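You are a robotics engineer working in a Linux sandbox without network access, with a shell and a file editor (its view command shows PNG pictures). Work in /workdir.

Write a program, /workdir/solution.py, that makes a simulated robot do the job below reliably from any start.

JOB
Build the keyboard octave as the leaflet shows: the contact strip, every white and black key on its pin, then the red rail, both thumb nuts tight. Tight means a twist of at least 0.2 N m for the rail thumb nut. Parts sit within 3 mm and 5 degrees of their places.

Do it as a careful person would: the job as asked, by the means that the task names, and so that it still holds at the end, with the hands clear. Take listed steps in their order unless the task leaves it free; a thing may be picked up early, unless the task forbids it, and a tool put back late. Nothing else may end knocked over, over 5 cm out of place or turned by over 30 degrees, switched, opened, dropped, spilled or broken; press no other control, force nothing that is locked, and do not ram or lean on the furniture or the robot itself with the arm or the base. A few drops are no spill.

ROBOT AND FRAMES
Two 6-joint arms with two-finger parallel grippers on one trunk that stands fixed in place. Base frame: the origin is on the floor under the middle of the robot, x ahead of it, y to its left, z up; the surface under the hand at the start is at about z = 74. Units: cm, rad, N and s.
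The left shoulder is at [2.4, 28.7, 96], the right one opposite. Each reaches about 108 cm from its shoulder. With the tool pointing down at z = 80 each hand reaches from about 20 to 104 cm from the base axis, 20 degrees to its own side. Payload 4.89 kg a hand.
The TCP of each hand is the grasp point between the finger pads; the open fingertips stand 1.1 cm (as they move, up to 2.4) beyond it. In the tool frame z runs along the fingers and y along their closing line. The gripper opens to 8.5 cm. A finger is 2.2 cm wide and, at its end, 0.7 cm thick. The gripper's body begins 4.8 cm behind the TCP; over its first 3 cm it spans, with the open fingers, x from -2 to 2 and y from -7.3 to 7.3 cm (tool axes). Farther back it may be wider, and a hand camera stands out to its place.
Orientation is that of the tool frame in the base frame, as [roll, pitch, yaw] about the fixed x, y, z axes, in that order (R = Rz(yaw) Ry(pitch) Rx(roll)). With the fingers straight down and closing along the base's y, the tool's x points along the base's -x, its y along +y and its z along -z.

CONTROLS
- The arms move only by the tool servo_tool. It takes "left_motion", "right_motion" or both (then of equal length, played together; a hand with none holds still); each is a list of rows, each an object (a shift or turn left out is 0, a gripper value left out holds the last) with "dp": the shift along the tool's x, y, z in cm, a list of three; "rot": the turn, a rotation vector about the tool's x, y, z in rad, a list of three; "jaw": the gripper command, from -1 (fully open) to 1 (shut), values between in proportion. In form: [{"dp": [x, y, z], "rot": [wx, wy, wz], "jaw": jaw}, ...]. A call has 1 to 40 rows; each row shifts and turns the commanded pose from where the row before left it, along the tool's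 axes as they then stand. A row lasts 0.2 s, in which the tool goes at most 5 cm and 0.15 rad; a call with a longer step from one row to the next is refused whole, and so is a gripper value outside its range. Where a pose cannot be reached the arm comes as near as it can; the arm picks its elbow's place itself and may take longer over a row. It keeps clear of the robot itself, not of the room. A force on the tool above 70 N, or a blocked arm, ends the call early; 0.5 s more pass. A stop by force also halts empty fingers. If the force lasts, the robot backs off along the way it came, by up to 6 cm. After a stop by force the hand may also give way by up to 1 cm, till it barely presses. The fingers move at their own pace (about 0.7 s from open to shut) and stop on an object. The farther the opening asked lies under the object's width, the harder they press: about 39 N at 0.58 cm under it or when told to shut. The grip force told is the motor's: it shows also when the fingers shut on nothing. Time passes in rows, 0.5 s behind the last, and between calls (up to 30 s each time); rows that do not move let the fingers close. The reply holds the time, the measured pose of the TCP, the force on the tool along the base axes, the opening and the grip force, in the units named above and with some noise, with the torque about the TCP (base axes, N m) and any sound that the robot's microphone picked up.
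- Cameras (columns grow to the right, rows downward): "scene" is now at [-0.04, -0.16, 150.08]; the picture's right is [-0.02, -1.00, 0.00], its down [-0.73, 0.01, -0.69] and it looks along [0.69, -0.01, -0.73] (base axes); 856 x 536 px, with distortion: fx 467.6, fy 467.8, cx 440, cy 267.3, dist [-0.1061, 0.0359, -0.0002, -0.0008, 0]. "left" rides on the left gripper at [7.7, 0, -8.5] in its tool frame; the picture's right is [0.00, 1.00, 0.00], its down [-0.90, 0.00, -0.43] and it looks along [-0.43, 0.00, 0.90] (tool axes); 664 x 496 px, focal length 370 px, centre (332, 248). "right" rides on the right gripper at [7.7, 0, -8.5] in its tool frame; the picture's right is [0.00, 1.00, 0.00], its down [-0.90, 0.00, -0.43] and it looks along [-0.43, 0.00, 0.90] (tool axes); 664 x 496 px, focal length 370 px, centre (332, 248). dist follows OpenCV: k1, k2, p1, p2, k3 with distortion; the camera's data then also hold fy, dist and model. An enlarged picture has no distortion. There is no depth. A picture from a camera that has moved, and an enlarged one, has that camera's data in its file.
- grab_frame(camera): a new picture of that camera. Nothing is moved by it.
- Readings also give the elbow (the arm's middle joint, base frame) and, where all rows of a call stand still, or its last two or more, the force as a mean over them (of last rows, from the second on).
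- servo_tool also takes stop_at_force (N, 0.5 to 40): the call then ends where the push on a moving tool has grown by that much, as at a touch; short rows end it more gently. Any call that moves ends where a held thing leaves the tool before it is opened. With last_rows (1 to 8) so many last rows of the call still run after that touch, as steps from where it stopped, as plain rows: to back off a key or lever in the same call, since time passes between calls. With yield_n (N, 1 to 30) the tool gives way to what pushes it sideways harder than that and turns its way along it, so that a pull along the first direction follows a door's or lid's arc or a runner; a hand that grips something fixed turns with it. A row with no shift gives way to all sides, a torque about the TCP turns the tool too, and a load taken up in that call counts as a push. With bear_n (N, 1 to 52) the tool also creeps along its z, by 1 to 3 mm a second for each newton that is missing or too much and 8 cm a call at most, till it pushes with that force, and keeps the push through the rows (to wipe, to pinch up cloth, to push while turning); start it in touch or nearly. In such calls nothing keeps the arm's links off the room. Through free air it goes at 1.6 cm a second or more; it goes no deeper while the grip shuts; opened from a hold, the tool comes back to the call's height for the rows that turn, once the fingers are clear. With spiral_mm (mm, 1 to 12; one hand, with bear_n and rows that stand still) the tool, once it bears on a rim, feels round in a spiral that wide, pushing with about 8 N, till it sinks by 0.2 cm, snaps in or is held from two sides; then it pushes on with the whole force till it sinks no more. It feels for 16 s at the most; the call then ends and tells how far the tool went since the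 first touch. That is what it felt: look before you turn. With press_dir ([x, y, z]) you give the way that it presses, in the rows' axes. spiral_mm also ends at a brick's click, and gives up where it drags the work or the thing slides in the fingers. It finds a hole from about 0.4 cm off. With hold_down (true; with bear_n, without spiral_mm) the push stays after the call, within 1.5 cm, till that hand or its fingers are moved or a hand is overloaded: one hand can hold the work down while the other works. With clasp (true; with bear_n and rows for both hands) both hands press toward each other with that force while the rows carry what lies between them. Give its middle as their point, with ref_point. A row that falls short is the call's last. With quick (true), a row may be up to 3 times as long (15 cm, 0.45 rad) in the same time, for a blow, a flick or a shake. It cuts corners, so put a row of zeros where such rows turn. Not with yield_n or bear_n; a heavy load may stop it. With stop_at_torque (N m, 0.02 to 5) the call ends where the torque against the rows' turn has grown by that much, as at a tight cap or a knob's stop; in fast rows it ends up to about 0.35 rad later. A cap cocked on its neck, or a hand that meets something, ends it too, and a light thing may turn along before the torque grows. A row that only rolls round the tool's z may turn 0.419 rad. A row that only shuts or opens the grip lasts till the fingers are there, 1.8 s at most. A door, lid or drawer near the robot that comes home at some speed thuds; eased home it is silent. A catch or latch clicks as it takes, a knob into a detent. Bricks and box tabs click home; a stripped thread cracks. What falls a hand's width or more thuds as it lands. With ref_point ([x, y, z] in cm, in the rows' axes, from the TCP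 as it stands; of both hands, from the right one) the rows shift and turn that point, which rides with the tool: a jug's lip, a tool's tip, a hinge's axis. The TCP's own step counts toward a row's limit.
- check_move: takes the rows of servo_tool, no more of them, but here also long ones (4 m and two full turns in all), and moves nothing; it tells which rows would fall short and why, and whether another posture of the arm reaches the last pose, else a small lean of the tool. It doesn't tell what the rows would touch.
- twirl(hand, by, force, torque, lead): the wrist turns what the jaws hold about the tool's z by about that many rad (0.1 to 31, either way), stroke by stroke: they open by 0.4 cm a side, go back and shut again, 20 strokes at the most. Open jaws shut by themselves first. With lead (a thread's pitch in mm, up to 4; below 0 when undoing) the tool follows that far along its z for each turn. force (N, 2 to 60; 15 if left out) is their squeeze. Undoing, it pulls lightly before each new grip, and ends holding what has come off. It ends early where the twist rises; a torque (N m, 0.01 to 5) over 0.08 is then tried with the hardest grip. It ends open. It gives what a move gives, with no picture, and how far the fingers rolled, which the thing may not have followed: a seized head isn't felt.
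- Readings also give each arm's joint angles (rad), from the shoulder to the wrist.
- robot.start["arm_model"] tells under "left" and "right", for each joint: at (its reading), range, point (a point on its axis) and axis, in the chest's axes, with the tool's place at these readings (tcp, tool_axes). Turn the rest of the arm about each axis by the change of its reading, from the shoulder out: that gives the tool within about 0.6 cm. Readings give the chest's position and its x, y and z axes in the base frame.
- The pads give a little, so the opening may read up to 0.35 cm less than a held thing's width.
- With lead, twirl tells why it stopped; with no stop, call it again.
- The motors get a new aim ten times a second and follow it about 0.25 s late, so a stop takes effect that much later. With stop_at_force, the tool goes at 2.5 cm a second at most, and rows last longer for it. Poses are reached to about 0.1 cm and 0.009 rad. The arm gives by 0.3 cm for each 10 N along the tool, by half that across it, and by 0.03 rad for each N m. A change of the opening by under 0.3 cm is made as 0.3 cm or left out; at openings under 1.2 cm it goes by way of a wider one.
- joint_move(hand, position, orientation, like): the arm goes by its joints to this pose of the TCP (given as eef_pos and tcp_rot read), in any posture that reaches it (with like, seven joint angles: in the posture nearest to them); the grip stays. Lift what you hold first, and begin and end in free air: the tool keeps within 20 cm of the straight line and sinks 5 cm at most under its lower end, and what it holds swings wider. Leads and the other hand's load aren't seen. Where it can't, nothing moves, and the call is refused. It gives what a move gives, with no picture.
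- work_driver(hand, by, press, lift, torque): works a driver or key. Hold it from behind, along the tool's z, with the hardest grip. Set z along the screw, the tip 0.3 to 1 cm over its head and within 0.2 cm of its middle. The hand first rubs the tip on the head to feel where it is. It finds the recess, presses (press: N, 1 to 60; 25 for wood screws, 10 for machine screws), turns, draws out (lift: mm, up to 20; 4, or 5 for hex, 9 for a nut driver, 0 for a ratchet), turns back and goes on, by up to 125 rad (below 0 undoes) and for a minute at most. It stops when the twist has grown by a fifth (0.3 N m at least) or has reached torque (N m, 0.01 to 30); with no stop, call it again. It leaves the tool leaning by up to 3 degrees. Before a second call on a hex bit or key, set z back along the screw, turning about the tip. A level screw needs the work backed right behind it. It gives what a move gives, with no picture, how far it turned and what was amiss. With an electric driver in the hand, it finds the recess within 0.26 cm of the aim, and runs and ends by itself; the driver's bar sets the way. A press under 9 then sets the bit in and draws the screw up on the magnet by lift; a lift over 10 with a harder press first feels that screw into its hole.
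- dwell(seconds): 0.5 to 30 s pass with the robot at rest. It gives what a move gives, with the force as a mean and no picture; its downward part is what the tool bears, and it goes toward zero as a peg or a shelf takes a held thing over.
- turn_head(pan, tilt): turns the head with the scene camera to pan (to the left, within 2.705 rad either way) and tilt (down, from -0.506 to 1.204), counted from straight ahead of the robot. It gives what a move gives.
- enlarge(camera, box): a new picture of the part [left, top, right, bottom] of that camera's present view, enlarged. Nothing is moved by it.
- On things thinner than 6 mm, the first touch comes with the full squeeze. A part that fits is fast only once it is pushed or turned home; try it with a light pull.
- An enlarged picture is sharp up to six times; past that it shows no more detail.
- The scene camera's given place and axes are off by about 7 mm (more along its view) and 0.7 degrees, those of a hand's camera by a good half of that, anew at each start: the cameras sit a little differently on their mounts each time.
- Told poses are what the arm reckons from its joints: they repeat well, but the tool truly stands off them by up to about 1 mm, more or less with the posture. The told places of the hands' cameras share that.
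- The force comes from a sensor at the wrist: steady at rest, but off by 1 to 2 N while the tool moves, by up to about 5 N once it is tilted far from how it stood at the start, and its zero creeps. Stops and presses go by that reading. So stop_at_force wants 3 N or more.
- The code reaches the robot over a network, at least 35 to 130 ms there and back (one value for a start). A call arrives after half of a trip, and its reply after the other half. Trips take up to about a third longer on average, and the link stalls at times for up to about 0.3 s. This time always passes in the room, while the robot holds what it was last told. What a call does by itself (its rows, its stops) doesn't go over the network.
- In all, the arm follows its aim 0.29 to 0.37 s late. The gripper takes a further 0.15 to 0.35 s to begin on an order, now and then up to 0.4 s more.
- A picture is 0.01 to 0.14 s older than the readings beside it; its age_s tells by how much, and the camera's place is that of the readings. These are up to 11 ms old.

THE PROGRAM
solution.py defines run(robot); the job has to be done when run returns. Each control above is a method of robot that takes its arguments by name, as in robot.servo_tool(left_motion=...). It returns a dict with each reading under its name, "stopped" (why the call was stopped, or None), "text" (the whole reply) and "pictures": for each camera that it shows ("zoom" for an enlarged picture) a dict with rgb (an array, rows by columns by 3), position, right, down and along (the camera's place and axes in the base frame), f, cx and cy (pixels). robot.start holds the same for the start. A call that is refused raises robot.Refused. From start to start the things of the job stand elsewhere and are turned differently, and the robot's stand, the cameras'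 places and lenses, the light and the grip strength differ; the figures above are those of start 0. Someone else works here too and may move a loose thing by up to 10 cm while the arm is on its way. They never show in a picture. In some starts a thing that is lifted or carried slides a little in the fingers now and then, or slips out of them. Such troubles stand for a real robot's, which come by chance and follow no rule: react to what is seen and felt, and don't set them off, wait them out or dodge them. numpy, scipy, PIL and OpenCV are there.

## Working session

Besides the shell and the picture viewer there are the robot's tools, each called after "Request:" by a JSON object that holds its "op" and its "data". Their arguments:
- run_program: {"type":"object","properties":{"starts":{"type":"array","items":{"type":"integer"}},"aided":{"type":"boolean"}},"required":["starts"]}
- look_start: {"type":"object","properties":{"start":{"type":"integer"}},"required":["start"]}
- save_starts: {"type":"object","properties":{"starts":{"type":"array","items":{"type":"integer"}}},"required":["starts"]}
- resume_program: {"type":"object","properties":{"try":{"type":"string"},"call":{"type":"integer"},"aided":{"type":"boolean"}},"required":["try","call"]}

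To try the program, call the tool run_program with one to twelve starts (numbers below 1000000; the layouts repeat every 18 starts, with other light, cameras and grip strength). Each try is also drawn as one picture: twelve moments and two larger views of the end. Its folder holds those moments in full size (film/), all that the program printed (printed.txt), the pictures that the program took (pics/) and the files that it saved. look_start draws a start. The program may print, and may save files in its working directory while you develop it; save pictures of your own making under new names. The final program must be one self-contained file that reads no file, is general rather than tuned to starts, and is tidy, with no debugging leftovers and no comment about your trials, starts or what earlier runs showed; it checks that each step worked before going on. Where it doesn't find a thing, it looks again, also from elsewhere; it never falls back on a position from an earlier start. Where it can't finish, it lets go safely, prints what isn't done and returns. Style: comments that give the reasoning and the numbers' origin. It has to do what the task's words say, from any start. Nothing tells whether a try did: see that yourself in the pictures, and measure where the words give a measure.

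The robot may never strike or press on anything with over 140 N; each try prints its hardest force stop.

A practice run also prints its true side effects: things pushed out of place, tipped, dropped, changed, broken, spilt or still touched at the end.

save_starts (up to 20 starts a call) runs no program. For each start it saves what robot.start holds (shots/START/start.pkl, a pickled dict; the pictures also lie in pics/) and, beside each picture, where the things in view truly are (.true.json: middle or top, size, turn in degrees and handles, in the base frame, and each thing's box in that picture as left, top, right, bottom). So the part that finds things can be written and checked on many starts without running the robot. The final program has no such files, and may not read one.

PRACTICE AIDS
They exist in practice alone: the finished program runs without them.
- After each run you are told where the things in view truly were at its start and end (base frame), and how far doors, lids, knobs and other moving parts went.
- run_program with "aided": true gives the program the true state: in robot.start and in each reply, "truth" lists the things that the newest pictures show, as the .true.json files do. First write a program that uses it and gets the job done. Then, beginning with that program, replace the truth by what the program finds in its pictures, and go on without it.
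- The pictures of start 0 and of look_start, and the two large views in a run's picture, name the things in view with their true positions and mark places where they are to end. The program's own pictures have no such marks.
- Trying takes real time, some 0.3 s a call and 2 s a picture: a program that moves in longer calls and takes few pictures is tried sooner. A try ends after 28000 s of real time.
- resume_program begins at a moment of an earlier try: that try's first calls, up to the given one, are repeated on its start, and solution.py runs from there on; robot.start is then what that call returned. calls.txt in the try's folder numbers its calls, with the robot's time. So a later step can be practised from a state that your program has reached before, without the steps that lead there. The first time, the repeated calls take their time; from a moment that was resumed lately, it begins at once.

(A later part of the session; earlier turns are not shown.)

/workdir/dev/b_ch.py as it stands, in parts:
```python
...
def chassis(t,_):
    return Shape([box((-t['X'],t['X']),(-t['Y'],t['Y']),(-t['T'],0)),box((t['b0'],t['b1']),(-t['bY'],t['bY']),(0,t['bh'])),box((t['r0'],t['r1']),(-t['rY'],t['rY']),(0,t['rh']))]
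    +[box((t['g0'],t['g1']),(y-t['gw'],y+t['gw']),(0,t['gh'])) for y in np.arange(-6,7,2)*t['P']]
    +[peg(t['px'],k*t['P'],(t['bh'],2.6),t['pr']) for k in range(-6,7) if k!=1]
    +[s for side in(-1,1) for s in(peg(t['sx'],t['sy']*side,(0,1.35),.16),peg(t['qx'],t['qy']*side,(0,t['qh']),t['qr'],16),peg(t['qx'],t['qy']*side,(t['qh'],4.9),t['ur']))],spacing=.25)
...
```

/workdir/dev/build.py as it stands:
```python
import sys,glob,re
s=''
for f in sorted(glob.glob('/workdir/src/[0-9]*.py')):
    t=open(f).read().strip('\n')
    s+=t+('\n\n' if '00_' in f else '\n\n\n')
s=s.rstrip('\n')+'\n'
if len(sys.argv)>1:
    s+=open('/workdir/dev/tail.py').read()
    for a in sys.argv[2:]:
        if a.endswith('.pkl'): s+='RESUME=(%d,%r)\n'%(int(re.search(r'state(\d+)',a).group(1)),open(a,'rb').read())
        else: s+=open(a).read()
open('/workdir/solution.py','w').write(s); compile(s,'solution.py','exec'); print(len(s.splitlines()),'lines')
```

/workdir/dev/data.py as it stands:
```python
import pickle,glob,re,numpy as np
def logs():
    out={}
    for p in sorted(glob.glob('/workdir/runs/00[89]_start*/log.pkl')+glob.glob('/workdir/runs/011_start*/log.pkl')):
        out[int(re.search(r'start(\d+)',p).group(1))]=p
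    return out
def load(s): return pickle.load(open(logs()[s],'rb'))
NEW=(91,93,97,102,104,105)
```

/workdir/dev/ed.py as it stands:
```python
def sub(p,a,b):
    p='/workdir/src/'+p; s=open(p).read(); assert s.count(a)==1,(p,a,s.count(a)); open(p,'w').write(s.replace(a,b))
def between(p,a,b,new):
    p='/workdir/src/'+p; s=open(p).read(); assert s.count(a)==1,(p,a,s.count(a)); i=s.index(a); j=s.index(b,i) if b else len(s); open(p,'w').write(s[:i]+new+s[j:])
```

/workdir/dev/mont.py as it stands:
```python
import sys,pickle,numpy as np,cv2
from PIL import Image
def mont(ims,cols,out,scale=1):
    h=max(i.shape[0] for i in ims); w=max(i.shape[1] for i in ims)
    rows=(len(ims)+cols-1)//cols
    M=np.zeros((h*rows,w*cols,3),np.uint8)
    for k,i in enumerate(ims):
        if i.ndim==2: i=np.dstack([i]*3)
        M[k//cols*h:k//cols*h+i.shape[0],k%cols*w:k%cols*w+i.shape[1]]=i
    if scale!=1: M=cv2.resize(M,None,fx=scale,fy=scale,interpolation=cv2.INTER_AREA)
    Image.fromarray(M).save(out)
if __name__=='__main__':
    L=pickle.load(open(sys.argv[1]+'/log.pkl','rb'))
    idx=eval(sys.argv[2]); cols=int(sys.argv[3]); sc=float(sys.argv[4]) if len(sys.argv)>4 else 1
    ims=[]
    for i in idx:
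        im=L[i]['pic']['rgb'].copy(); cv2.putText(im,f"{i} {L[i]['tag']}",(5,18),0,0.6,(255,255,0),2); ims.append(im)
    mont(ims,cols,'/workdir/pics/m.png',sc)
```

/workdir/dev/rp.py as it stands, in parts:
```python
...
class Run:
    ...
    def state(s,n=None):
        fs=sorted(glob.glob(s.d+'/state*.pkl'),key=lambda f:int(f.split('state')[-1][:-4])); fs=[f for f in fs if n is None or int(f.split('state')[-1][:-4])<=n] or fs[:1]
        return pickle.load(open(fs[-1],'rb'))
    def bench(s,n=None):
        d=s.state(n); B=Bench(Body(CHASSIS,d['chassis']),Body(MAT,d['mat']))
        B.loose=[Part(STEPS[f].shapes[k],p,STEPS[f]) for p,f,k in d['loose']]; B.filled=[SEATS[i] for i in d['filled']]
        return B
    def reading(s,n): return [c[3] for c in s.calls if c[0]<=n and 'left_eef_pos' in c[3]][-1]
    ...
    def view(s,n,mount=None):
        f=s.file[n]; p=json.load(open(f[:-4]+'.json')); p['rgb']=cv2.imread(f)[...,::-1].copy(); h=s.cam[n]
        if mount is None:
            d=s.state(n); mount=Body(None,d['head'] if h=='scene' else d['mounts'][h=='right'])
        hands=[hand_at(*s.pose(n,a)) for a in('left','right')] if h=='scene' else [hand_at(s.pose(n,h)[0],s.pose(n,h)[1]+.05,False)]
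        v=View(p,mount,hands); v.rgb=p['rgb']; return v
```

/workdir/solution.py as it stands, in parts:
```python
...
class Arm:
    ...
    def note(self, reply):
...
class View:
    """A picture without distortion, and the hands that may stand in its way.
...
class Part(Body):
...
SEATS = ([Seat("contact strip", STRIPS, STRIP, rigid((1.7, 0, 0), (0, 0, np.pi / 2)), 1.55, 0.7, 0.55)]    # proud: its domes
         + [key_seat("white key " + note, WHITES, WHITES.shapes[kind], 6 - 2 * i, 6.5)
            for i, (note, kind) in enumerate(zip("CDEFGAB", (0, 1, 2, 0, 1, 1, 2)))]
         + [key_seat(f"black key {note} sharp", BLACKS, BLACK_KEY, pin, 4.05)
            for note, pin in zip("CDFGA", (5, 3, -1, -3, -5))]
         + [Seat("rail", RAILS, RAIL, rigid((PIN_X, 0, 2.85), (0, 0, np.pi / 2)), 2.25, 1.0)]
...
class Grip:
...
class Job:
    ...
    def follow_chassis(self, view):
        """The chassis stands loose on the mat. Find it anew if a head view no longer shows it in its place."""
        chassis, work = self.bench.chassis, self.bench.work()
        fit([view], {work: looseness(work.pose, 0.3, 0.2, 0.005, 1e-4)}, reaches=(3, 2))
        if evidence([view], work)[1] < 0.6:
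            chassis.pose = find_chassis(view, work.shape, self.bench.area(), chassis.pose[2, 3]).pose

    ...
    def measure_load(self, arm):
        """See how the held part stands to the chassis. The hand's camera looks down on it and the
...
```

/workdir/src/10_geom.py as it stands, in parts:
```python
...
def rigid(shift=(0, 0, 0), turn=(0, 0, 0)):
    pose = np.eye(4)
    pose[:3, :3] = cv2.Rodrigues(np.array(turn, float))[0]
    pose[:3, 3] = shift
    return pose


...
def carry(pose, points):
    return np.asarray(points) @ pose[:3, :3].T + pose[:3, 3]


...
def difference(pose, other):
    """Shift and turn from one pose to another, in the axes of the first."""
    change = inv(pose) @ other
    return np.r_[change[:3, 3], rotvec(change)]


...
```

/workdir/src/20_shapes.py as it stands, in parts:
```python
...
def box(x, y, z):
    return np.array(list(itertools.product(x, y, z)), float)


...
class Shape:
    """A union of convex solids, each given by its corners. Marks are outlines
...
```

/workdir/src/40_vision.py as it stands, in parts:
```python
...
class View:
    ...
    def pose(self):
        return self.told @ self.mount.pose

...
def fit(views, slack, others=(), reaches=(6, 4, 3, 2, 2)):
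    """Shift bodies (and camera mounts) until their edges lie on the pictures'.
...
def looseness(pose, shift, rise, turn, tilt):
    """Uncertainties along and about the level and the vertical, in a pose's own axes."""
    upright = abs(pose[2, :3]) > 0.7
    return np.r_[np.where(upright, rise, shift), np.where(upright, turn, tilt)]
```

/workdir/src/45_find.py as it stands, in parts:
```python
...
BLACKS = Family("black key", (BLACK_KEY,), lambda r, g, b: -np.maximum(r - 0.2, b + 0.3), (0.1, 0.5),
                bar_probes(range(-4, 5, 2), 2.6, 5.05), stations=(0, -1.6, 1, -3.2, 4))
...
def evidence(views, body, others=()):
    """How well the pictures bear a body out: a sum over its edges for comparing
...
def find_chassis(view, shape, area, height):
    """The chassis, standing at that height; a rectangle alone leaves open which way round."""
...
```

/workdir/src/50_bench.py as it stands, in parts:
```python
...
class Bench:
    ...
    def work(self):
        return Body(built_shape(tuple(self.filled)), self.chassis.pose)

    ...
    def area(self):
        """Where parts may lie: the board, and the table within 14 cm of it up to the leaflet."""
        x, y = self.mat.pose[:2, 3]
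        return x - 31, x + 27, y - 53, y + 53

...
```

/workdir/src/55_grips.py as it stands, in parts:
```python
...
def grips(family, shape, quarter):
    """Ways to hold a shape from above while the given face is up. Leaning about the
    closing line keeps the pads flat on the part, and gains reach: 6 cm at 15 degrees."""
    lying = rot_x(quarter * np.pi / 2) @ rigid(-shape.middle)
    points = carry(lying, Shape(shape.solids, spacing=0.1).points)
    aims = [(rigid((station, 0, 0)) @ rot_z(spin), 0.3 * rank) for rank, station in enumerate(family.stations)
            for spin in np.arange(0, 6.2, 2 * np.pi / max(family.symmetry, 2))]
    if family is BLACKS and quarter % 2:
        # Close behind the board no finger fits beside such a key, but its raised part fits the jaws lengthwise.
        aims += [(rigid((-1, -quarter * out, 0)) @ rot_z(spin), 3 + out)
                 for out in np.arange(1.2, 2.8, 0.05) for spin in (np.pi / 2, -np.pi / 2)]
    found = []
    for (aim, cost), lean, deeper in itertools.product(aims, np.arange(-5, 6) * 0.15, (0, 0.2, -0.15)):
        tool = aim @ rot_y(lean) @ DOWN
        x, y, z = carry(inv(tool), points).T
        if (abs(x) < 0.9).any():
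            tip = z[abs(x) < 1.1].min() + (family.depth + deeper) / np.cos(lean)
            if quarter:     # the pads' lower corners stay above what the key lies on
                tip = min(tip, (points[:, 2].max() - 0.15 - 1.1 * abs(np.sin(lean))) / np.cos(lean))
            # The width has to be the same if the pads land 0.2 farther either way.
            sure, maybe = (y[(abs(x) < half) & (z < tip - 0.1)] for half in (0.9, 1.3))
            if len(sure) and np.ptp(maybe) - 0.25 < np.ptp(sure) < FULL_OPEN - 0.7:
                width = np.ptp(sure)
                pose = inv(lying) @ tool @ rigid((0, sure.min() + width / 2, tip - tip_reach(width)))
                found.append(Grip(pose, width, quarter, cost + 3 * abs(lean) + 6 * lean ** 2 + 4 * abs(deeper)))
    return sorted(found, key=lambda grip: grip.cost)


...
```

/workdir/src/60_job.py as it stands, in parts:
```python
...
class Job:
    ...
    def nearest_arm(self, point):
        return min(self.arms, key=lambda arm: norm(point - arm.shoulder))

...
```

```bash
cd /workdir; cat > dev/tmp.py <<'E'
exec(open('/workdir/dev/ed.py').read())
sub('55_grips.py','''    points = carry(lying, Shape(shape.solids, spacing=0.1).points)
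''','''    # A black key's taper is so slight that the pads meet it at its full size.
    solids = [box(*zip(solid.min(0), solid.max(0))) for solid in shape.solids] if family is BLACKS else shape.solids
    points = carry(lying, Shape(solids, spacing=0.1).points)
''')
E
python dev/tmp.py; export OMP_NUM_THREADS=1; (python dev/t_plan.py "(14,2,0,4,6,8,10,16)" > /tmp/p0.txt 2>&1 &  python dev/t_plan.py "(3,15,1,5,7,11,13,17)" > /tmp/p1.txt 2>&1; wait); cat /tmp/p0.txt /tmp/p1.txt | grep  "==\|STUCK\|RESTAGE\|HANDOVER\|None" | cut -c1-150
```

```text
== layout 14 [86. -1.]
   RESTAGE [103.  -9.] 1.4 r x-1.3 z3.72 lean-0.00 fl0 sl0.00 pl0.60 w7.55 [ 74. -16.] 0.0 3s
   HANDOVER [ 74. -17.] l x-1.6 z1.45 lean0.00 fl0 sl0.00 pl0.60 w2.90 | r x4.0 z1.05 lean0.00 fl0 sl0.00 pl0.60 w1.10 [74. 15.] (array([ 74., -17.]),
   RESTAGE [103. -30.] 2.7 r x0.6 z2.60 lean-0.45 fl0 sl0.00 pl0.60 w1.10 [ 74. -17.] 0.0 1s
== layout 2 [81.  4.]
   RESTAGE [ 90. -39.] -2.0 r x0.0 z1.45 lean0.00 fl0 sl0.00 pl0.60 w2.90 [ 69. -11.] 0.0 3s
   HANDOVER [ 69. -12.] l x-1.6 z1.45 lean0.00 fl0 sl0.00 pl0.60 w2.90 | r x4.0 z1.05 lean0.00 fl0 sl0.00 pl0.60 w1.10 [ 69. -12.] (array([ 69., -12.]
== layout 0 [81. -1.]
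== layout 4 [81. -1.]
== layout 6 [81. -6.]
   RESTAGE [ 97. -32.] -2.7 r x0.3 z2.46 lean-0.30 fl1 sl0.00 pl0.60 w1.10 [69. 10.] 0.0 1s
== layout 8 [86. -6.]
== layout 10 [86. -1.]
== layout 16 [81.  9.]
   RESTAGE [ 97. -22.] 2.8 r x0.3 z2.46 lean-0.30 fl1 sl0.00 pl0.60 w1.10 [69. -7.] 0.0 2s
   RESTAGE [ 92. -32.] 2.6 r x0.1 z2.30 lean-0.15 fl0 sl0.00 pl0.60 w1.10 [69. -7.] 0.0 1s
== layout 3 [81.  4.]
   RESTAGE [ 98. -23.] -1.7 r x-1.3 z3.37 lean0.00 fl0 sl0.00 pl0.60 w7.55 [ 69. -13.] 0.0 2s
   HANDOVER [ 69. -12.] r x-1.6 z1.45 lean0.00 fl0 sl0.00 pl0.60 w2.90 | l x4.0 z1.05 lean0.00 fl0 sl0.00 pl0.60 w1.10 [ 69. -12.] (array([ 69., -12.]
   HANDOVER [ 88. -41.] r x-1.6 z1.45 lean0.00 fl0 sl0.00 pl0.60 w2.90 | l x4.0 z1.05 lean0.00 fl0 sl0.00 pl0.60 w1.10 [ 69. -12.] (array([ 69., -12.]
== layout 15 [81.  9.]
   RESTAGE [97. 38.] -1.4 l x0.9 z1.35 lean0.30 fl0 sl-0.48 pl0.60 w1.66 [71. -5.] 0.0 1s
   RESTAGE [98. -5.] -1.6 r x-1.3 z3.53 lean-0.00 fl0 sl0.00 pl0.60 w7.55 [69. -8.] 0.0 2s
   HANDOVER [69. -7.] r x-1.6 z1.45 lean0.00 fl0 sl0.00 pl0.60 w2.90 | l x4.0 z1.05 lean0.00 fl0 sl0.00 pl0.60 w1.10 [69. -7.] (array([69., -7.]), np.
== layout 1 [81. 14.]
   HANDOVER [58.  5.] l x1.0 z0.90 lean0.00 fl0 sl0.00 pl0.60 w1.80 | r x-5.0 z1.05 lean0.00 fl0 sl0.00 pl0.60 w2.23 [71. -8.] (array([71., -8.]), np.
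   RESTAGE [92. -4.] -2.4 r x0.1 z2.30 lean-0.15 fl0 sl0.00 pl0.60 w1.10 [69. -2.] 0.0 1s
== layout 5 [86.  9.]
   RESTAGE [98. -9.] -3.1 r x0.3 z2.46 lean-0.30 fl1 sl0.00 pl0.60 w1.10 [74. -7.] 0.0 2s
   RESTAGE [104. -21.] -1.4 r x-0.0 z2.15 lean0.00 fl0 sl-0.36 pl0.60 w1.10 [74. -7.] 0.0 1s
   RESTAGE [ 87. -32.] 3.0 r x0.0 z2.15 lean-0.00 fl1 sl0.00 pl0.60 w1.10 [74. -7.] 0.0 1s
== layout 7 [81. -1.]
   HANDOVER [58. -1.] r x1.0 z0.90 lean0.00 fl0 sl0.00 pl0.60 w1.80 | l x-5.0 z1.05 lean0.00 fl0 sl0.00 pl0.60 w2.23 [ 71. -15.] (array([ 71., -15.]),
   RESTAGE [98. -9.] -1.7 r x0.3 z2.46 lean-0.30 fl0 sl-0.12 pl0.60 w1.10 [ 69. -17.] 0.0 2s
   RESTAGE [ 86. -20.] 3.1 r x0.0 z2.15 lean-0.00 fl1 sl0.00 pl0.60 w1.10 [69. 15.] 0.0 2s
   RESTAGE [ 90. -28.] 3.1 r x0.0 z2.15 lean-0.00 fl1 sl0.00 pl0.60 w1.10 [69. 15.] 0.0 1s
== layout 11 [81.  4.]
   RESTAGE [ 98. -34.] 0.8 r x1.0 z1.45 lean0.15 fl0 sl0.00 pl0.60 w2.90 [ 69. -11.] 0.0 2s
   HANDOVER [ 69. -12.] l x-1.6 z1.45 lean0.00 fl0 sl0.00 pl0.60 w2.90 | r x4.0 z1.05 lean0.00 fl0 sl0.00 pl0.60 w1.10 [ 69. -12.] (array([ 69., -12.]
== layout 13 [81.  9.]
== layout 17 [86.  9.]
```

```bash
cd /workdir; export OMP_NUM_THREADS=1; python dev/build.py dev; cat > dev/t_smoke.py <<'E'
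import os,json,pickle,glob,time,sys
os.makedirs('/tmp/sm',exist_ok=True); os.chdir('/tmp/sm')
exec(open('/workdir/solution.py').read()); exec(open('/workdir/dev/rp.py').read())
R=Run('014_start0'); H=[h for h in pickle.load(open('/workdir/dev/held.pkl','rb')) if h['run']=='014_start0']
def pic(n):
    f=R.file[n]; p=json.load(open(f[:-4]+'.json')); p['rgb']=cv2.imread(f)[...,::-1].copy(); return p
class Fake:
    Refused=KeyError
    start=pickle.load(open('/workdir/shots/0/start.pkl','rb'))
    def grab_frame(s,camera): return {'pictures':{camera:pic(s.n if camera!='scene' else 4)}}
    def enlarge(s,camera,box): print('box',box); return {'pictures':{'zoom':pic(25)}}
F=Fake(); J=Job(F); J.scene=View(pic(4),J.head)
for h in H[::12]:
    F.n=h['n']; d=R.state(h['n']); J.head.pose=d['head']; J.bench=R.bench(h['n']); J.bench.chassis.pose=R.state(22)['chassis']
    for a,m in zip(J.arms,d['mounts']): a.mount.pose=m; a.load=None
    arm=J.arms[R.cam[h['n']]=='right']; seat=SEATS[h['seat']]; arm.held=inv(h['grip']); arm.load=Part(seat.shape,np.eye(4),seat.family)
    for a in J.arms: a.note(R.reading(h['n']))
    J.grip=Grip(h['grip'],1,0,0); _ST['seat']=(seat,seat.pose); t=time.time(); J.measure_load(arm); print(time.time()-t)
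J.follow_chassis(View(pic(25),J.head))
print(open('trace.txt').read())
E
python dev/t_smoke.py 2>&1 | cut -c1-220 | tail -32
```

```text
1722 lines
box [371, 208, 514, 298]
0.7292060852050781
box [371, 208, 514, 298]
0.688441276550293
box [371, 208, 514, 298]
0.670156717300415
box [371, 208, 514, 298]
0.6794354915618896
box [371, 208, 514, 298]
0.5648119449615479
box [371, 208, 514, 298]
0.9741387367248535
box [371, 208, 514, 298]
0.7536673545837402
box [371, 208, 514, 298]
0.8095917701721191
box [371, 208, 514, 298]
0.8149974346160889
box [371, 208, 514, 298]
0.7761461734771729
box [371, 208, 514, 298]
0.7389140129089355
box [371, 208, 514, 298]
0.7287068367004395
Traceback (most recent call last):
  File "/workdir/dev/t_smoke.py", line 19, in <module>
    J.follow_chassis(View(pic(25),J.head))
    ~~~~~~~~~~~~~~~~^^^^^^^^^^^^^^^^^^^^^^
  File "<string>", line 1654, in g
  File "<string>", line 1256, in follow_chassis
  File "<string>", line 761, in find_chassis
Trouble: the chassis is not in view
```

```bash
cd /workdir; export OMP_NUM_THREADS=1; head -12 /tmp/sm/trace.txt | cut -c1-200; cat > dev/tmp.py <<'E'
exec(open('/workdir/dev/lib.py').read())
R=Run('014_start5'); ims=[]
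for n in (25,493,547):
    v=R.view(n); B=R.bench(n); W=B.work(); p=W.pose
    fit([v],{W:looseness(W.pose,.3,.2,.005,1e-4)},reaches=(3,2)); print(n,len(B.filled),evidence([v],W),difference(p,W.pose))
    t=time.time(); f=find_chassis(v,W.shape,B.area(),p[2,3]); print(difference(p,f.pose),evidence([v],f),time.time()-t)
    for d in (1,2.35,3): 
        W.pose=p@rigid((0,d,0)); fit([v],{W:looseness(W.pose,.3,.2,.005,1e-4)},reaches=(3,2)); print('  off',d,evidence([v],W))
E
python dev/tmp.py
```

```text
[0 0]   load [ 0.05  0.02  0.25  0.02  1.04 -0.05] ev [0.88 0.6  0.97 0.86] REL [ 0.   -0.03  3.82 -1.33 -0.02 -0.3 ] ch [80.96 -1.  ] 0.1 open 2.00 
[0 0]   load [ 0.02  0.06 -0.22 -0.01 -1.52  0.18] ev [0.99 0.27 0.87 0.7 ] REL [-0.09  0.11  3.67  0.08 -1.8   0.27] ch [81.03 -1.13] -0.1 open 1.08 
[0 0]   load [-0.01  0.    0.05 -0.    0.33  0.02] ev [0.96 0.92] REL [-0.01 -0.03  2.36  0.2   0.33 -0.39] ch [81.04 -1.12] -0.1 open 1.67 
[0 0]   load [-0.05  0.04 -0.07 -0.02  0.4   0.13] ev [0.99 0.97] REL [-0.09  0.18  3.68  0.3   0.29  0.48] ch [81.05 -1.09] -0.1 open 1.08 
[0 0]   load [-0.02  0.04  0.    0.14  0.45  0.09] ev [0.99 0.93] REL [ 0.15 -0.04  2.25 -0.46  0.05  0.05] ch [81.04 -1.14] -0.1 open 1.08 
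[0 0]   load [-0.66  0.02  0.76  0.04  8.06  0.12] ev [0.97 0.9 ] REL [-0.29 -0.02  2.36  0.12  2.71  0.17] ch [81.07 -1.16] 0.1 open 1.08 
[0 0]   load [ 0.19 -0.04 -0.22  0.02 -0.29  0.23] ev [1.   0.98] REL [   0.12    0.17    2.66    0.52   -1.44 -178.94] ch [81.01 -1.17] 0.2 open 2.20 
[0 0]   load [ 0.15 -0.05 -0.17 -0.   -0.18  0.12] ev [1.   0.95] REL [   0.17    0.22    1.92    0.32   -0.91 -178.66] ch [81.01 -1.17] 0.2 open 2.20 
[0 0]   load [ 0.19 -0.01 -0.09  0.01  0.16  0.06] ev [1.   0.98] REL [   0.47    0.07    2.83   -0.04    0.07 -178.8 ] ch [81.01 -1.15] 0.4 open 2.20 
[0 0]   load [-0.04  0.06 -0.01  0.    0.09  0.02] ev [1.   0.96] REL [ 0.66 -0.1   4.24 -0.38  0.09  0.06] ch [80.92 -1.08] 0.2 open 2.20 
[0 0]   load [ 0.15  0.05 -0.28  0.   -0.34  0.11] ev [1.   0.97] REL [0.63 0.22 1.84 0.39 0.99 0.27] ch [80.94 -1.06] 0.3 open 2.20 
[0 0]   load [ 0.19 -0.04 -0.08  0.   -0.71  0.05] ev [0.96 0.92] REL [   0.31    0.27    2.83    0.15   -0.84 -178.64] ch [80.95 -1.22] 0.1 open 2.20 
25 0 (np.float64(680.1425256316443), np.float64(0.9713376224522912)) [-0.448 -0.062  0.288  0.    -0.     0.002]
[-0.118 -0.007  0.002  0.    -0.001  0.003] (np.float64(644.0156749544079), np.float64(0.9580447535595257)) 0.9703335762023926
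  off 1 (np.float64(262.6017284739652), np.float64(0.599091742065868))
  off 2.35 (np.float64(370.0659718280434), np.float64(0.6871952584011654))
  off 3 (np.float64(218.27288196868196), np.float64(0.5668593698926561))
493 10 (np.float64(940.128414628717), np.float64(0.967502599754051)) [-0.443 -0.061  0.208  0.    -0.     0.008]
[-0.204 -0.045  0.002  0.    -0.     0.012] (np.float64(941.3120354457815), np.float64(0.9645479947398929)) 1.589090347290039
  off 1 (np.float64(268.9203292780891), np.float64(0.5414780743597413))
  off 2.35 (np.float64(486.81067797884964), np.float64(0.722679300301827))
  off 3 (np.float64(292.48459634537994), np.float64(0.6182590277102247))
547 11 (np.float64(959.700091553599), np.float64(0.9696742793465031)) [-0.589  0.052  0.249  0.    -0.     0.009]
[-0.333  0.086  0.002  0.    -0.     0.012] (np.float64(930.4557187607204), np.float64(0.9658526713090881)) 1.654524564743042
  off 1 (np.float64(214.92460071822862), np.float64(0.554749299516553))
  off 2.35 (np.float64(476.9068431102446), np.float64(0.7284235276113592))
  off 3 (np.float64(308.18733712696275), np.float64(0.6722154956222816))
```

```bash
cd /workdir; cat > dev/tmp.py <<'E'
exec(open('/workdir/dev/ed.py').read())
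between('60_job.py','    def follow_chassis(','    def nearest_arm(','''    def follow_chassis(self, view):
        """The chassis stands loose on the mat. Take its place from a head view if it has plainly moved."""
        chassis, work = self.bench.chassis, self.bench.work()
        with suppress(Trouble):
            found = find_chassis(view, work.shape, self.bench.area(), chassis.pose[2, 3])
            fit([view], {work: looseness(work.pose, 0.3, 0.01, 0.005, 1e-4)}, reaches=(3, 2))
            if evidence([view], found)[0] > 1.25 * evidence([view], work)[0]:
                chassis.pose = found.pose

''')
E
python dev/tmp.py; python dev/build.py dev
```

```text
1724 lines
```

Request:
{"op": "run_program", "data": {"starts": [14,37,41,3,8,18], "aided": true}}

```text
start 14: the program ran to its end; ended at 1114 s after 566 calls; force stops 0; side effects: none; picture: runs/016_start14/film.png
truly, at the start (base frame, cm): contact strip middle [90.0, 24.5, 76.6], turned -90.0 degrees; red hinge rail middle [96.0, 24.5, 76.5], turned -90.0 degrees; right notched white key middle [77.0, 32.5, 76.0], turned -87.0 degrees; twice notched white key middle [77.0, -23.5, 76.0], turned -92.0 degrees; left notched white key middle [65.8, 3.4, 75.8], turned 63.0 degrees; right notched white key middle [77.0, -29.0, 76.0], turned -88.0 degrees; twice notched white key middle [77.0, 27.0, 76.0], turned -92.0 degrees; twice notched white key middle [68.0, -12.6, 76.0], turned 116.0 degrees; left notched white key middle [77.0, 21.5, 76.0], turned -88.0 degrees; loose black key middle [103.1, -29.5, 76.2], turned 66.0 degrees; loose black key middle [93.5, -22.0, 76.5], turned -92.0 degrees; loose black key middle [103.1, -9.2, 74.6], turned 158.0 degrees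; loose black key middle [89.2, -43.8, 75.4], turned 118.0 degrees; loose black key middle [91.4, -30.5, 76.5], turned 158.0 degrees; rail thumb nut middle [74.0, -35.5, 75.7], turned -90.0 degrees; rail thumb nut middle [81.0, -35.5, 75.7], turned -90.0 degrees
truly, at the end (base frame, cm): contact strip middle [87.6, -1.0, 76.2], turned 90.0 degrees; red hinge rail middle [96.0, 24.5, 76.5], turned -90.0 degrees; right notched white key middle [86.0, 6.0, 77.6], turned -90.0 degrees; twice notched white key middle [86.0, -3.4, 77.6], turned -90.0 degrees; left notched white key middle [86.0, 1.3, 77.6], turned -90.0 degrees; right notched white key middle [86.0, -1.0, 77.6], turned -90.0 degrees; twice notched white key middle [86.0, 3.7, 77.6], turned -90.0 degrees; twice notched white key middle [86.0, -5.7, 77.6], turned -90.0 degrees; left notched white key middle [86.0, -8.2, 77.6], turned -90.0 degrees; loose black key middle [88.4, 4.9, 78.1], turned -91.0 degrees; loose black key middle [88.4, -6.9, 78.1], turned -90.0 degrees; loose black key middle [73.9, 13.0, 76.5], turned -90.0 degrees; loose black key middle [88.4, -2.2, 78.1], turned -90.0 degrees; loose black key middle [88.4, -4.5, 78.1], turned -90.0 degrees; rail thumb nut middle [74.0, -35.5, 75.7], turned -90.0 degrees; rail thumb nut middle [81.0, -35.5, 75.7], turned -90.0 degrees
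Setback: the right arm did not arrive: stopped in row 5 (right hand): the held thing left the tool; the commanded pose is now the measured one
Setback: the fingers missed a white key
Setback: the black key A sharp does not go onto its pins
Setback: the right arm did not arrive: stopped in row 3 (right hand): the held thing left the tool; the commanded pose is now the measured one
Setback: the right arm did not arrive: stopped in row 3 (right hand): the held thing left the tool; the commanded pose is now the measured one
Setback: no part can be gripped as it lies
Setback: no part can be gripped as it lies
Setback: no part can be gripped as it lies
Setback: no part can be gripped as it lies
Not done: black key D sharp, rail, left thumb nut, right thumb nut, tightening the left thumb nut, tightening the right thumb nut

start 37: the program ran to its end; ended at 1351 s after 789 calls; force stops 0; side effects: none; picture: runs/016_start37/film.png
truly, at the start (base frame, cm): contact strip middle [85.0, 39.5, 76.6], turned -90.0 degrees; red hinge rail middle [91.0, 39.5, 76.5], turned -90.0 degrees; right notched white key middle [72.0, 47.5, 76.0], turned -87.0 degrees; twice notched white key middle [72.0, -8.5, 76.0], turned -92.0 degrees; left notched white key middle [72.0, 31.0, 76.0], turned -93.0 degrees; right notched white key middle [72.0, -14.0, 76.0], turned -88.0 degrees; twice notched white key middle [72.0, 42.0, 76.0], turned -92.0 degrees; twice notched white key middle [57.8, 5.1, 75.0], turned 78.0 degrees; left notched white key middle [72.0, 36.5, 76.0], turned -88.0 degrees; loose black key middle [75.4, -1.7, 76.5], turned -68.0 degrees; loose black key middle [91.5, -4.0, 76.5], turned 135.0 degrees; loose black key middle [87.5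, -25.1, 76.6], turned 11.0 degrees; loose black key middle [94.0, -22.1, 76.5], turned -164.0 degrees; loose black key middle [76.8, -28.2, 75.4], turned -71.0 degrees; rail thumb nut middle [69.0, -20.5, 75.7], turned -90.0 degrees; rail thumb nut middle [76.0, -20.5, 75.7], turned -90.0 degrees
truly, at the end (base frame, cm): contact strip middle [82.8, 14.1, 76.2], turned -90.0 degrees; red hinge rail middle [87.5, 14.1, 79.0], turned -91.0 degrees; right notched white key middle [81.2, 21.2, 77.6], turned -91.0 degrees; twice notched white key middle [81.0, 9.3, 77.6], turned -91.0 degrees; left notched white key middle [81.2, 16.4, 77.6], turned -91.0 degrees; right notched white key middle [81.2, 14.1, 77.6], turned -90.0 degrees; twice notched white key middle [81.2, 18.8, 77.6], turned -90.0 degrees; twice notched white key middle [81.1, 11.8, 77.6], turned -91.0 degrees; left notched white key middle [81.0, 7.0, 77.6], turned -91.0 degrees; loose black key middle [83.6, 8.1, 78.1], turned -90.0 degrees; loose black key middle [83.6, 20.0, 78.1], turned -91.0 degrees; loose black key middle [83.5, 12.9, 78.1], turned -90.0 degrees; loose black key middle [83.6, 10.6, 78.1], turned -91.0 degrees; loose black key middle [83.7, 17.6, 78.1], turned -90.0 degrees; rail thumb nut middle [87.7, 24.0, 80.4], turned 113.0 degrees; rail thumb nut middle [87.5, 4.0, 80.7], turned -89.0 degrees
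Setback: the black key G sharp does not go onto its pins
Setback: the black key C sharp does not go onto its pins
Setback: the rail has slid too far in the fingers
Setback: a move was refused: row 1 steps farther than a row can; nothing moved
Setback: a move was refused: row 1 steps farther than a row can; nothing moved
Setback: a move was refused: row 1 steps farther than a row can; nothing moved
Setback: a move was refused: row 1 steps farther than a row can; nothing moved
Setback: a move was refused: row 1 steps farther than a row can; nothing moved
Setback: a move was refused: row 1 steps farther than a row can; nothing moved
Setback: a move was refused: row 1 steps farther than a row can; nothing moved
Setback: a move was refused: row 1 steps farther than a row can; nothing moved
Setback: a move was refused: row 1 steps farther than a row can; nothing moved
Setback: a move was refused: row 1 steps farther than a row can; nothing moved
Setback: a move was refused: row 1 steps farther than a row can; nothing moved
Setback: a move was refused: row 1 steps farther than a row can; nothing moved
Not done: tightening the left thumb nut, tightening the right thumb nut

start 41: the program did not end by itself; ended at 6440 s after 4293 calls; force stops 0; side effects: keys nut1 is still touched; picture: runs/016_start41/film.png
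truly, at the start (base frame, cm): contact strip middle [90.0, 34.5, 76.6], turned -90.0 degrees; red hinge rail middle [96.0, 34.5, 76.5], turned -90.0 degrees; right notched white key middle [77.0, 42.5, 76.0], turned -87.0 degrees; twice notched white key middle [77.0, -13.5, 76.0], turned -92.0 degrees; left notched white key middle [79.4, 26.4, 76.0], turned -105.0 degrees; right notched white key middle [77.0, -19.0, 76.0], turned -88.0 degrees; twice notched white key middle [77.0, 37.0, 76.0], turned -92.0 degrees; twice notched white key middle [70.0, -3.0, 76.0], turned -17.0 degrees; left notched white key middle [65.7, 8.1, 75.8], turned 87.0 degrees; loose black key middle [97.5, -9.0, 76.5], turned 95.0 degrees; loose black key middle [73.0, -33.2, 75.4], turned -70.0 degrees; loose black key middle [104.2, -20.6, 75.4], turned -170.0 degrees; loose black key middle [86.7, -31.9, 75.4], turned 84.0 degrees; loose black key middle [93.5, -18.2, 76.5], turned 35.0 degrees; rail thumb nut middle [74.0, -25.5, 75.7], turned -90.0 degrees; rail thumb nut middle [81.0, -25.5, 75.7], turned -90.0 degrees
truly, at the end (base frame, cm): contact strip middle [87.6, 8.9, 76.2], turned -91.0 degrees; red hinge rail middle [92.3, 8.8, 79.0], turned 89.0 degrees; right notched white key middle [86.0, 16.1, 77.6], turned -91.0 degrees; twice notched white key middle [85.8, 6.7, 77.6], turned -91.0 degrees; left notched white key middle [85.9, 11.3, 77.6], turned -91.0 degrees; right notched white key middle [85.9, 9.0, 77.6], turned -90.0 degrees; twice notched white key middle [86.0, 13.7, 77.6], turned -91.0 degrees; twice notched white key middle [85.8, 4.2, 77.6], turned -91.0 degrees; left notched white key middle [85.8, 1.9, 77.6], turned -90.0 degrees; loose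 black key middle [88.3, 7.8, 78.1], turned -91.0 degrees; loose black key middle [88.3, 5.5, 78.1], turned -91.0 degrees; loose black key middle [88.4, 12.5, 78.1], turned -91.0 degrees; loose black key middle [88.4, 14.9, 78.1], turned -91.0 degrees; loose black key middle [88.3, 3.1, 78.1], turned -90.0 degrees; rail thumb nut middle [92.5, 18.9, 80.1], turned -99.0 degrees; rail thumb nut middle [92.2, -1.1, 80.1], turned -9.0 degrees
Setback: the chassis is not where it was
Setback: the right thumb nut did not go down
The left thumb nut is tight at 0.51 N m.
Setback: the right thumb nut does not get tight
Setback: the right thumb nut does not get tight
Setback: the right thumb nut does not get tight
Setback: the right thumb nut does not get tight
Setback: the right thumb nut does not get tight
Setback: the right thumb nut does not get tight

start 3: the program ran to its end; ended at 1181 s after 495 calls; force stops 0; side effects: none; picture: runs/016_start3/film.png
truly, at the start (base frame, cm): contact strip middle [85.0, 29.5, 76.6], turned -90.0 degrees; red hinge rail middle [91.0, 29.5, 76.5], turned -90.0 degrees; right notched white key middle [72.0, 37.5, 76.0], turned -87.0 degrees; twice notched white key middle [72.0, -18.5, 76.0], turned -92.0 degrees; left notched white key middle [59.8, 10.9, 75.7], turned -118.0 degrees; right notched white key middle [72.0, -24.0, 76.0], turned -88.0 degrees; twice notched white key middle [72.0, 32.0, 76.0], turned -92.0 degrees; twice notched white key middle [72.0, -13.0, 76.0], turned -87.0 degrees; left notched white key middle [72.0, 26.5, 76.0], turned -88.0 degrees; loose black key middle [66.0, -5.9, 76.5], turned 129.0 degrees; loose black key middle [90.2, -20.9, 76.5], turned -41.0 degrees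; loose black key middle [98.3, -22.6, 74.6], turned 4.0 degrees; loose black key middle [95.1, -34.2, 76.5], turned -118.0 degrees; loose black key middle [88.4, -40.8, 74.6], turned 1.0 degrees; rail thumb nut middle [69.0, -30.5, 75.7], turned -90.0 degrees; rail thumb nut middle [76.0, -30.5, 75.7], turned -90.0 degrees
truly, at the end (base frame, cm): contact strip middle [81.4, 4.0, 76.2], turned -95.0 degrees; red hinge rail middle [91.0, 29.5, 76.5], turned -90.0 degrees; right notched white key middle [80.3, 11.2, 77.6], turned -95.0 degrees; twice notched white key middle [79.5, 1.9, 77.6], turned -95.0 degrees; left notched white key middle [79.9, 6.5, 77.6], turned -95.0 degrees; right notched white key middle [79.7, 4.3, 77.6], turned -95.0 degrees; twice notched white key middle [80.1, 8.9, 77.6], turned -95.0 degrees; twice notched white key middle [79.2, -0.5, 77.6], turned -95.0 degrees; left notched white key middle [79.0, -2.8, 77.6], turned -95.0 degrees; loose black key middle [81.6, -1.8, 78.1], turned -95.0 degrees; loose black key middle [81.8, 0.5, 78.1], turned -95.0 degrees; loose black key middle [82.3, 7.5, 78.1], turned -95.0 degrees; loose black key middle [82.0, 2.9, 78.1], turned -95.0 degrees; loose black key middle [88.4, -40.8, 74.6], turned 1.0 degrees; rail thumb nut middle [69.0, -30.5, 75.7], turned -90.0 degrees; rail thumb nut middle [76.0, -30.5, 75.7], turned -90.0 degrees
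Setback: something is in the way of a white key
Setback: the fingers missed a black key
Setback: no part can be gripped as it lies
Setback: no part can be gripped as it lies
Setback: no part can be gripped as it lies
Setback: no part can be gripped as it lies
Setback: no part can be gripped as it lies
Setback: no part can be gripped as it lies
Not done: black key C sharp, rail, left thumb nut, right thumb nut, tightening the left thumb nut, tightening the right thumb nut

start 8: the program ran to its end; ended at 1066 s after 602 calls; force stops 0; side effects: none; picture: runs/016_start8/film.png
truly, at the start (base frame, cm): contact strip middle [90.0, 19.5, 76.6], turned -90.0 degrees; red hinge rail middle [96.0, 19.5, 76.5], turned -90.0 degrees; right notched white key middle [77.0, 27.5, 76.0], turned -87.0 degrees; twice notched white key middle [77.0, -28.5, 76.0], turned -92.0 degrees; left notched white key middle [66.0, 9.9, 75.9], turned -112.0 degrees; right notched white key middle [77.0, -34.0, 76.0], turned -88.0 degrees; twice notched white key middle [77.0, 22.0, 76.0], turned -92.0 degrees; twice notched white key middle [63.9, -2.7, 75.7], turned -126.0 degrees; left notched white key middle [77.0, 16.5, 76.0], turned -88.0 degrees; loose black key middle [98.0, -14.6, 76.5], turned 8.0 degrees; loose black key middle [71.9, -22.7, 76.5], turned -56.0 degrees; loose black key middle [96.5, -26.7, 76.5], turned 60.0 degrees; loose black key middle [98.0, -48.7, 76.1], turned -157.0 degrees; loose black key middle [93.4, -40.5, 76.5], turned -88.0 degrees; rail thumb nut middle [74.0, -40.5, 75.7], turned -90.0 degrees; rail thumb nut middle [81.0, -40.5, 75.7], turned -90.0 degrees
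truly, at the end (base frame, cm): contact strip middle [90.0, 19.5, 76.6], turned -90.0 degrees; red hinge rail middle [96.0, 19.5, 76.5], turned -90.0 degrees; right notched white key middle [77.0, 27.5, 76.0], turned -87.0 degrees; twice notched white key middle [77.0, -28.5, 76.0], turned -92.0 degrees; left notched white key middle [66.0, 9.9, 75.9], turned -112.0 degrees; right notched white key middle [77.0, -34.0, 76.0], turned -88.0 degrees; twice notched white key middle [77.0, 22.0, 76.0], turned -92.0 degrees; twice notched white key middle [63.9, -2.7, 75.7], turned -126.0 degrees; left notched white key middle [77.0, 16.5, 76.0], turned -88.0 degrees; loose black key middle [98.0, -14.6, 76.5], turned 8.0 degrees; loose black key middle [71.9, -22.7, 76.5], turned -56.0 degrees; loose black key middle [96.5, -26.7, 76.5], turned 60.0 degrees; loose black key middle [98.0, -48.7, 76.1], turned -157.0 degrees; loose black key middle [93.4, -40.5, 76.5], turned -88.0 degrees; rail thumb nut middle [74.0, -40.5, 75.7], turned -90.0 degrees; rail thumb nut middle [81.0, -40.5, 75.7], turned -90.0 degrees
e chassis do not agree
Looking again: a hand camera's views of the chassis do not agree
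Setback: the chassis was not found
Looking again: a hand camera's views of the chassis do not agree
Looking again: a hand camera's views of the chassis do not agree
Looking again: a hand camera's views of the chassis do not agree
Looking again: a hand camera's views of the chassis do not agree
Setback: the chassis was not found
Looking again: a hand camera's views of the chassis do not agree
Looking again: a hand camera's views of the chassis do not agree
Looking again: a hand camera's views of the chassis do not agree
Looking again: a hand camera's views of the chassis do not agree
Setback: the chassis was not found
Looking again: a hand camera's views of the chassis do not agree
Looking again: a hand camera's views of the chassis do not agree
Looking again: a hand camera's views of the chassis do not agree
Looking again: a hand camera's views of the chassis do not agree
Setback: the chassis was not found
Looking again: a hand camera's views of the chassis do not agree
Looking again: a hand camera's views of the chassis do not agree
Looking again: a hand camera's views of the chassis do not agree
Looking again: a hand camera's views of the chassis do not agree
Setback: the chassis was not found
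Looking again: a hand camera's views of the chassis do not agree
Looking again: a hand camera's views of the chassis do not agree
Looking again: a hand camera's views of the chassis do not agree
Looking again: a hand camera's views of the chassis do not agree
Setback: the chassis was not found
Looking again: a hand camera's views of the chassis do not agree
Looking again: a hand camera's views of the chassis do not agree
Looking again: a hand camera's views of the chassis do not agree
Looking again: a hand camera's views of the chassis do not agree
Setback: the chassis was not found
Looking again: a hand camera's views of the chassis do not agree
Looking again: a hand camera's views of the chassis do not agree
Looking again: a hand camera's views of the chassis do not agree
Looking again: a hand camera's views of the chassis do not agree
Setback: the chassis was not found
Not done: contact strip, white key C, white key D, white key E, white key F, white key G, white key A, white key B, black key C sharp, black key D sharp, black key F sharp, black key G sharp, black key A sharp, rail, left thumb nut, right thumb nut, tightening the left thumb nut, tightening the right thumb nut

start 18: the program ran to its end; ended at 3230 s after 1387 calls; force stops 0; side effects: none; picture: runs/016_start18/film.png
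truly, at the start (base frame, cm): contact strip middle [85.0, 24.5, 76.6], turned -90.0 degrees; red hinge rail middle [91.0, 24.5, 76.5], turned -90.0 degrees; right notched white key middle [72.0, 32.5, 76.0], turned -87.0 degrees; twice notched white key middle [72.0, -23.5, 76.0], turned -92.0 degrees; left notched white key middle [61.3, 0.2, 75.9], turned 72.0 degrees; right notched white key middle [72.0, -29.0, 76.0], turned -88.0 degrees; twice notched white key middle [72.0, 27.0, 76.0], turned -92.0 degrees; twice notched white key middle [67.5, -12.2, 76.0], turned 177.0 degrees; left notched white key middle [63.8, 9.7, 76.0], turned -89.0 degrees; loose black key middle [96.2, -35.0, 76.5], turned -86.0 degrees; loose black key middle [79.1, -44.3, 75.4], turned 49.0 degrees; loose black key middle [59.8, -27.7, 75.4], turned -174.0 degrees; loose black key middle [90.1, -20.0, 76.5], turned 26.0 degrees; loose black key middle [94.5, -42.5, 76.2], turned 33.0 degrees; rail thumb nut middle [69.0, -35.5, 75.7], turned -90.0 degrees; rail thumb nut middle [76.0, -35.5, 75.7], turned -90.0 degrees
truly, at the end (base frame, cm): contact strip middle [82.6, -1.0, 76.2], turned 90.0 degrees; red hinge rail middle [87.5, -1.1, 79.0], turned 90.0 degrees; right notched white key middle [80.9, 6.1, 77.6], turned -90.0 degrees; twice notched white key middle [81.0, -3.4, 77.6], turned -90.0 degrees; left notched white key middle [80.9, 1.3, 77.6], turned -90.0 degrees; right notched white key middle [81.0, -1.0, 77.6], turned -90.0 degrees; twice notched white key middle [80.9, 3.7, 77.6], turned -90.0 degrees; twice notched white key middle [81.0, -5.8, 77.6], turned -90.0 degrees; left notched white key middle [81.0, -8.1, 77.6], turned -90.0 degrees; loose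 black key middle [83.4, -4.5, 78.1], turned -90.0 degrees; loose black key middle [83.5, -2.2, 78.1], turned -90.0 degrees; loose black key middle [83.4, 4.9, 78.1], turned -90.0 degrees; loose black key middle [83.5, -6.9, 78.1], turned -90.0 degrees; loose black key middle [83.4, 2.5, 78.1], turned -89.0 degrees; rail thumb nut middle [87.4, 9.0, 80.1], turned -105.0 degrees; rail thumb nut middle [93.7, -15.7, 75.7], turned 93.0 degrees
Setback: the right arm did not arrive: stopped in row 3 (right hand): the held thing left the tool; the commanded pose is now the measured one
Setback: the fingers missed a black key
Setback: the black key G sharp has slid too far in the fingers
The left thumb nut is tight at 0.31 N m.
Setback: the right thumb nut does not get tight
Setback: the right thumb nut does not get tight
Setback: the right thumb nut does not get tight
Setback: the right thumb nut does not get tight
Setback: the right thumb nut does not get tight
Setback: the right thumb nut does not get tight
Setback: the right thumb nut does not get tight
Setback: the right thumb nut does not get tight
Setback: the right thumb nut does not get tight
Setback: the right thumb nut does not get tight
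Setback: the right thumb nut does not get tight
Setback: the right thumb nut does not get tight
Not done: tightening the right thumb nut
```

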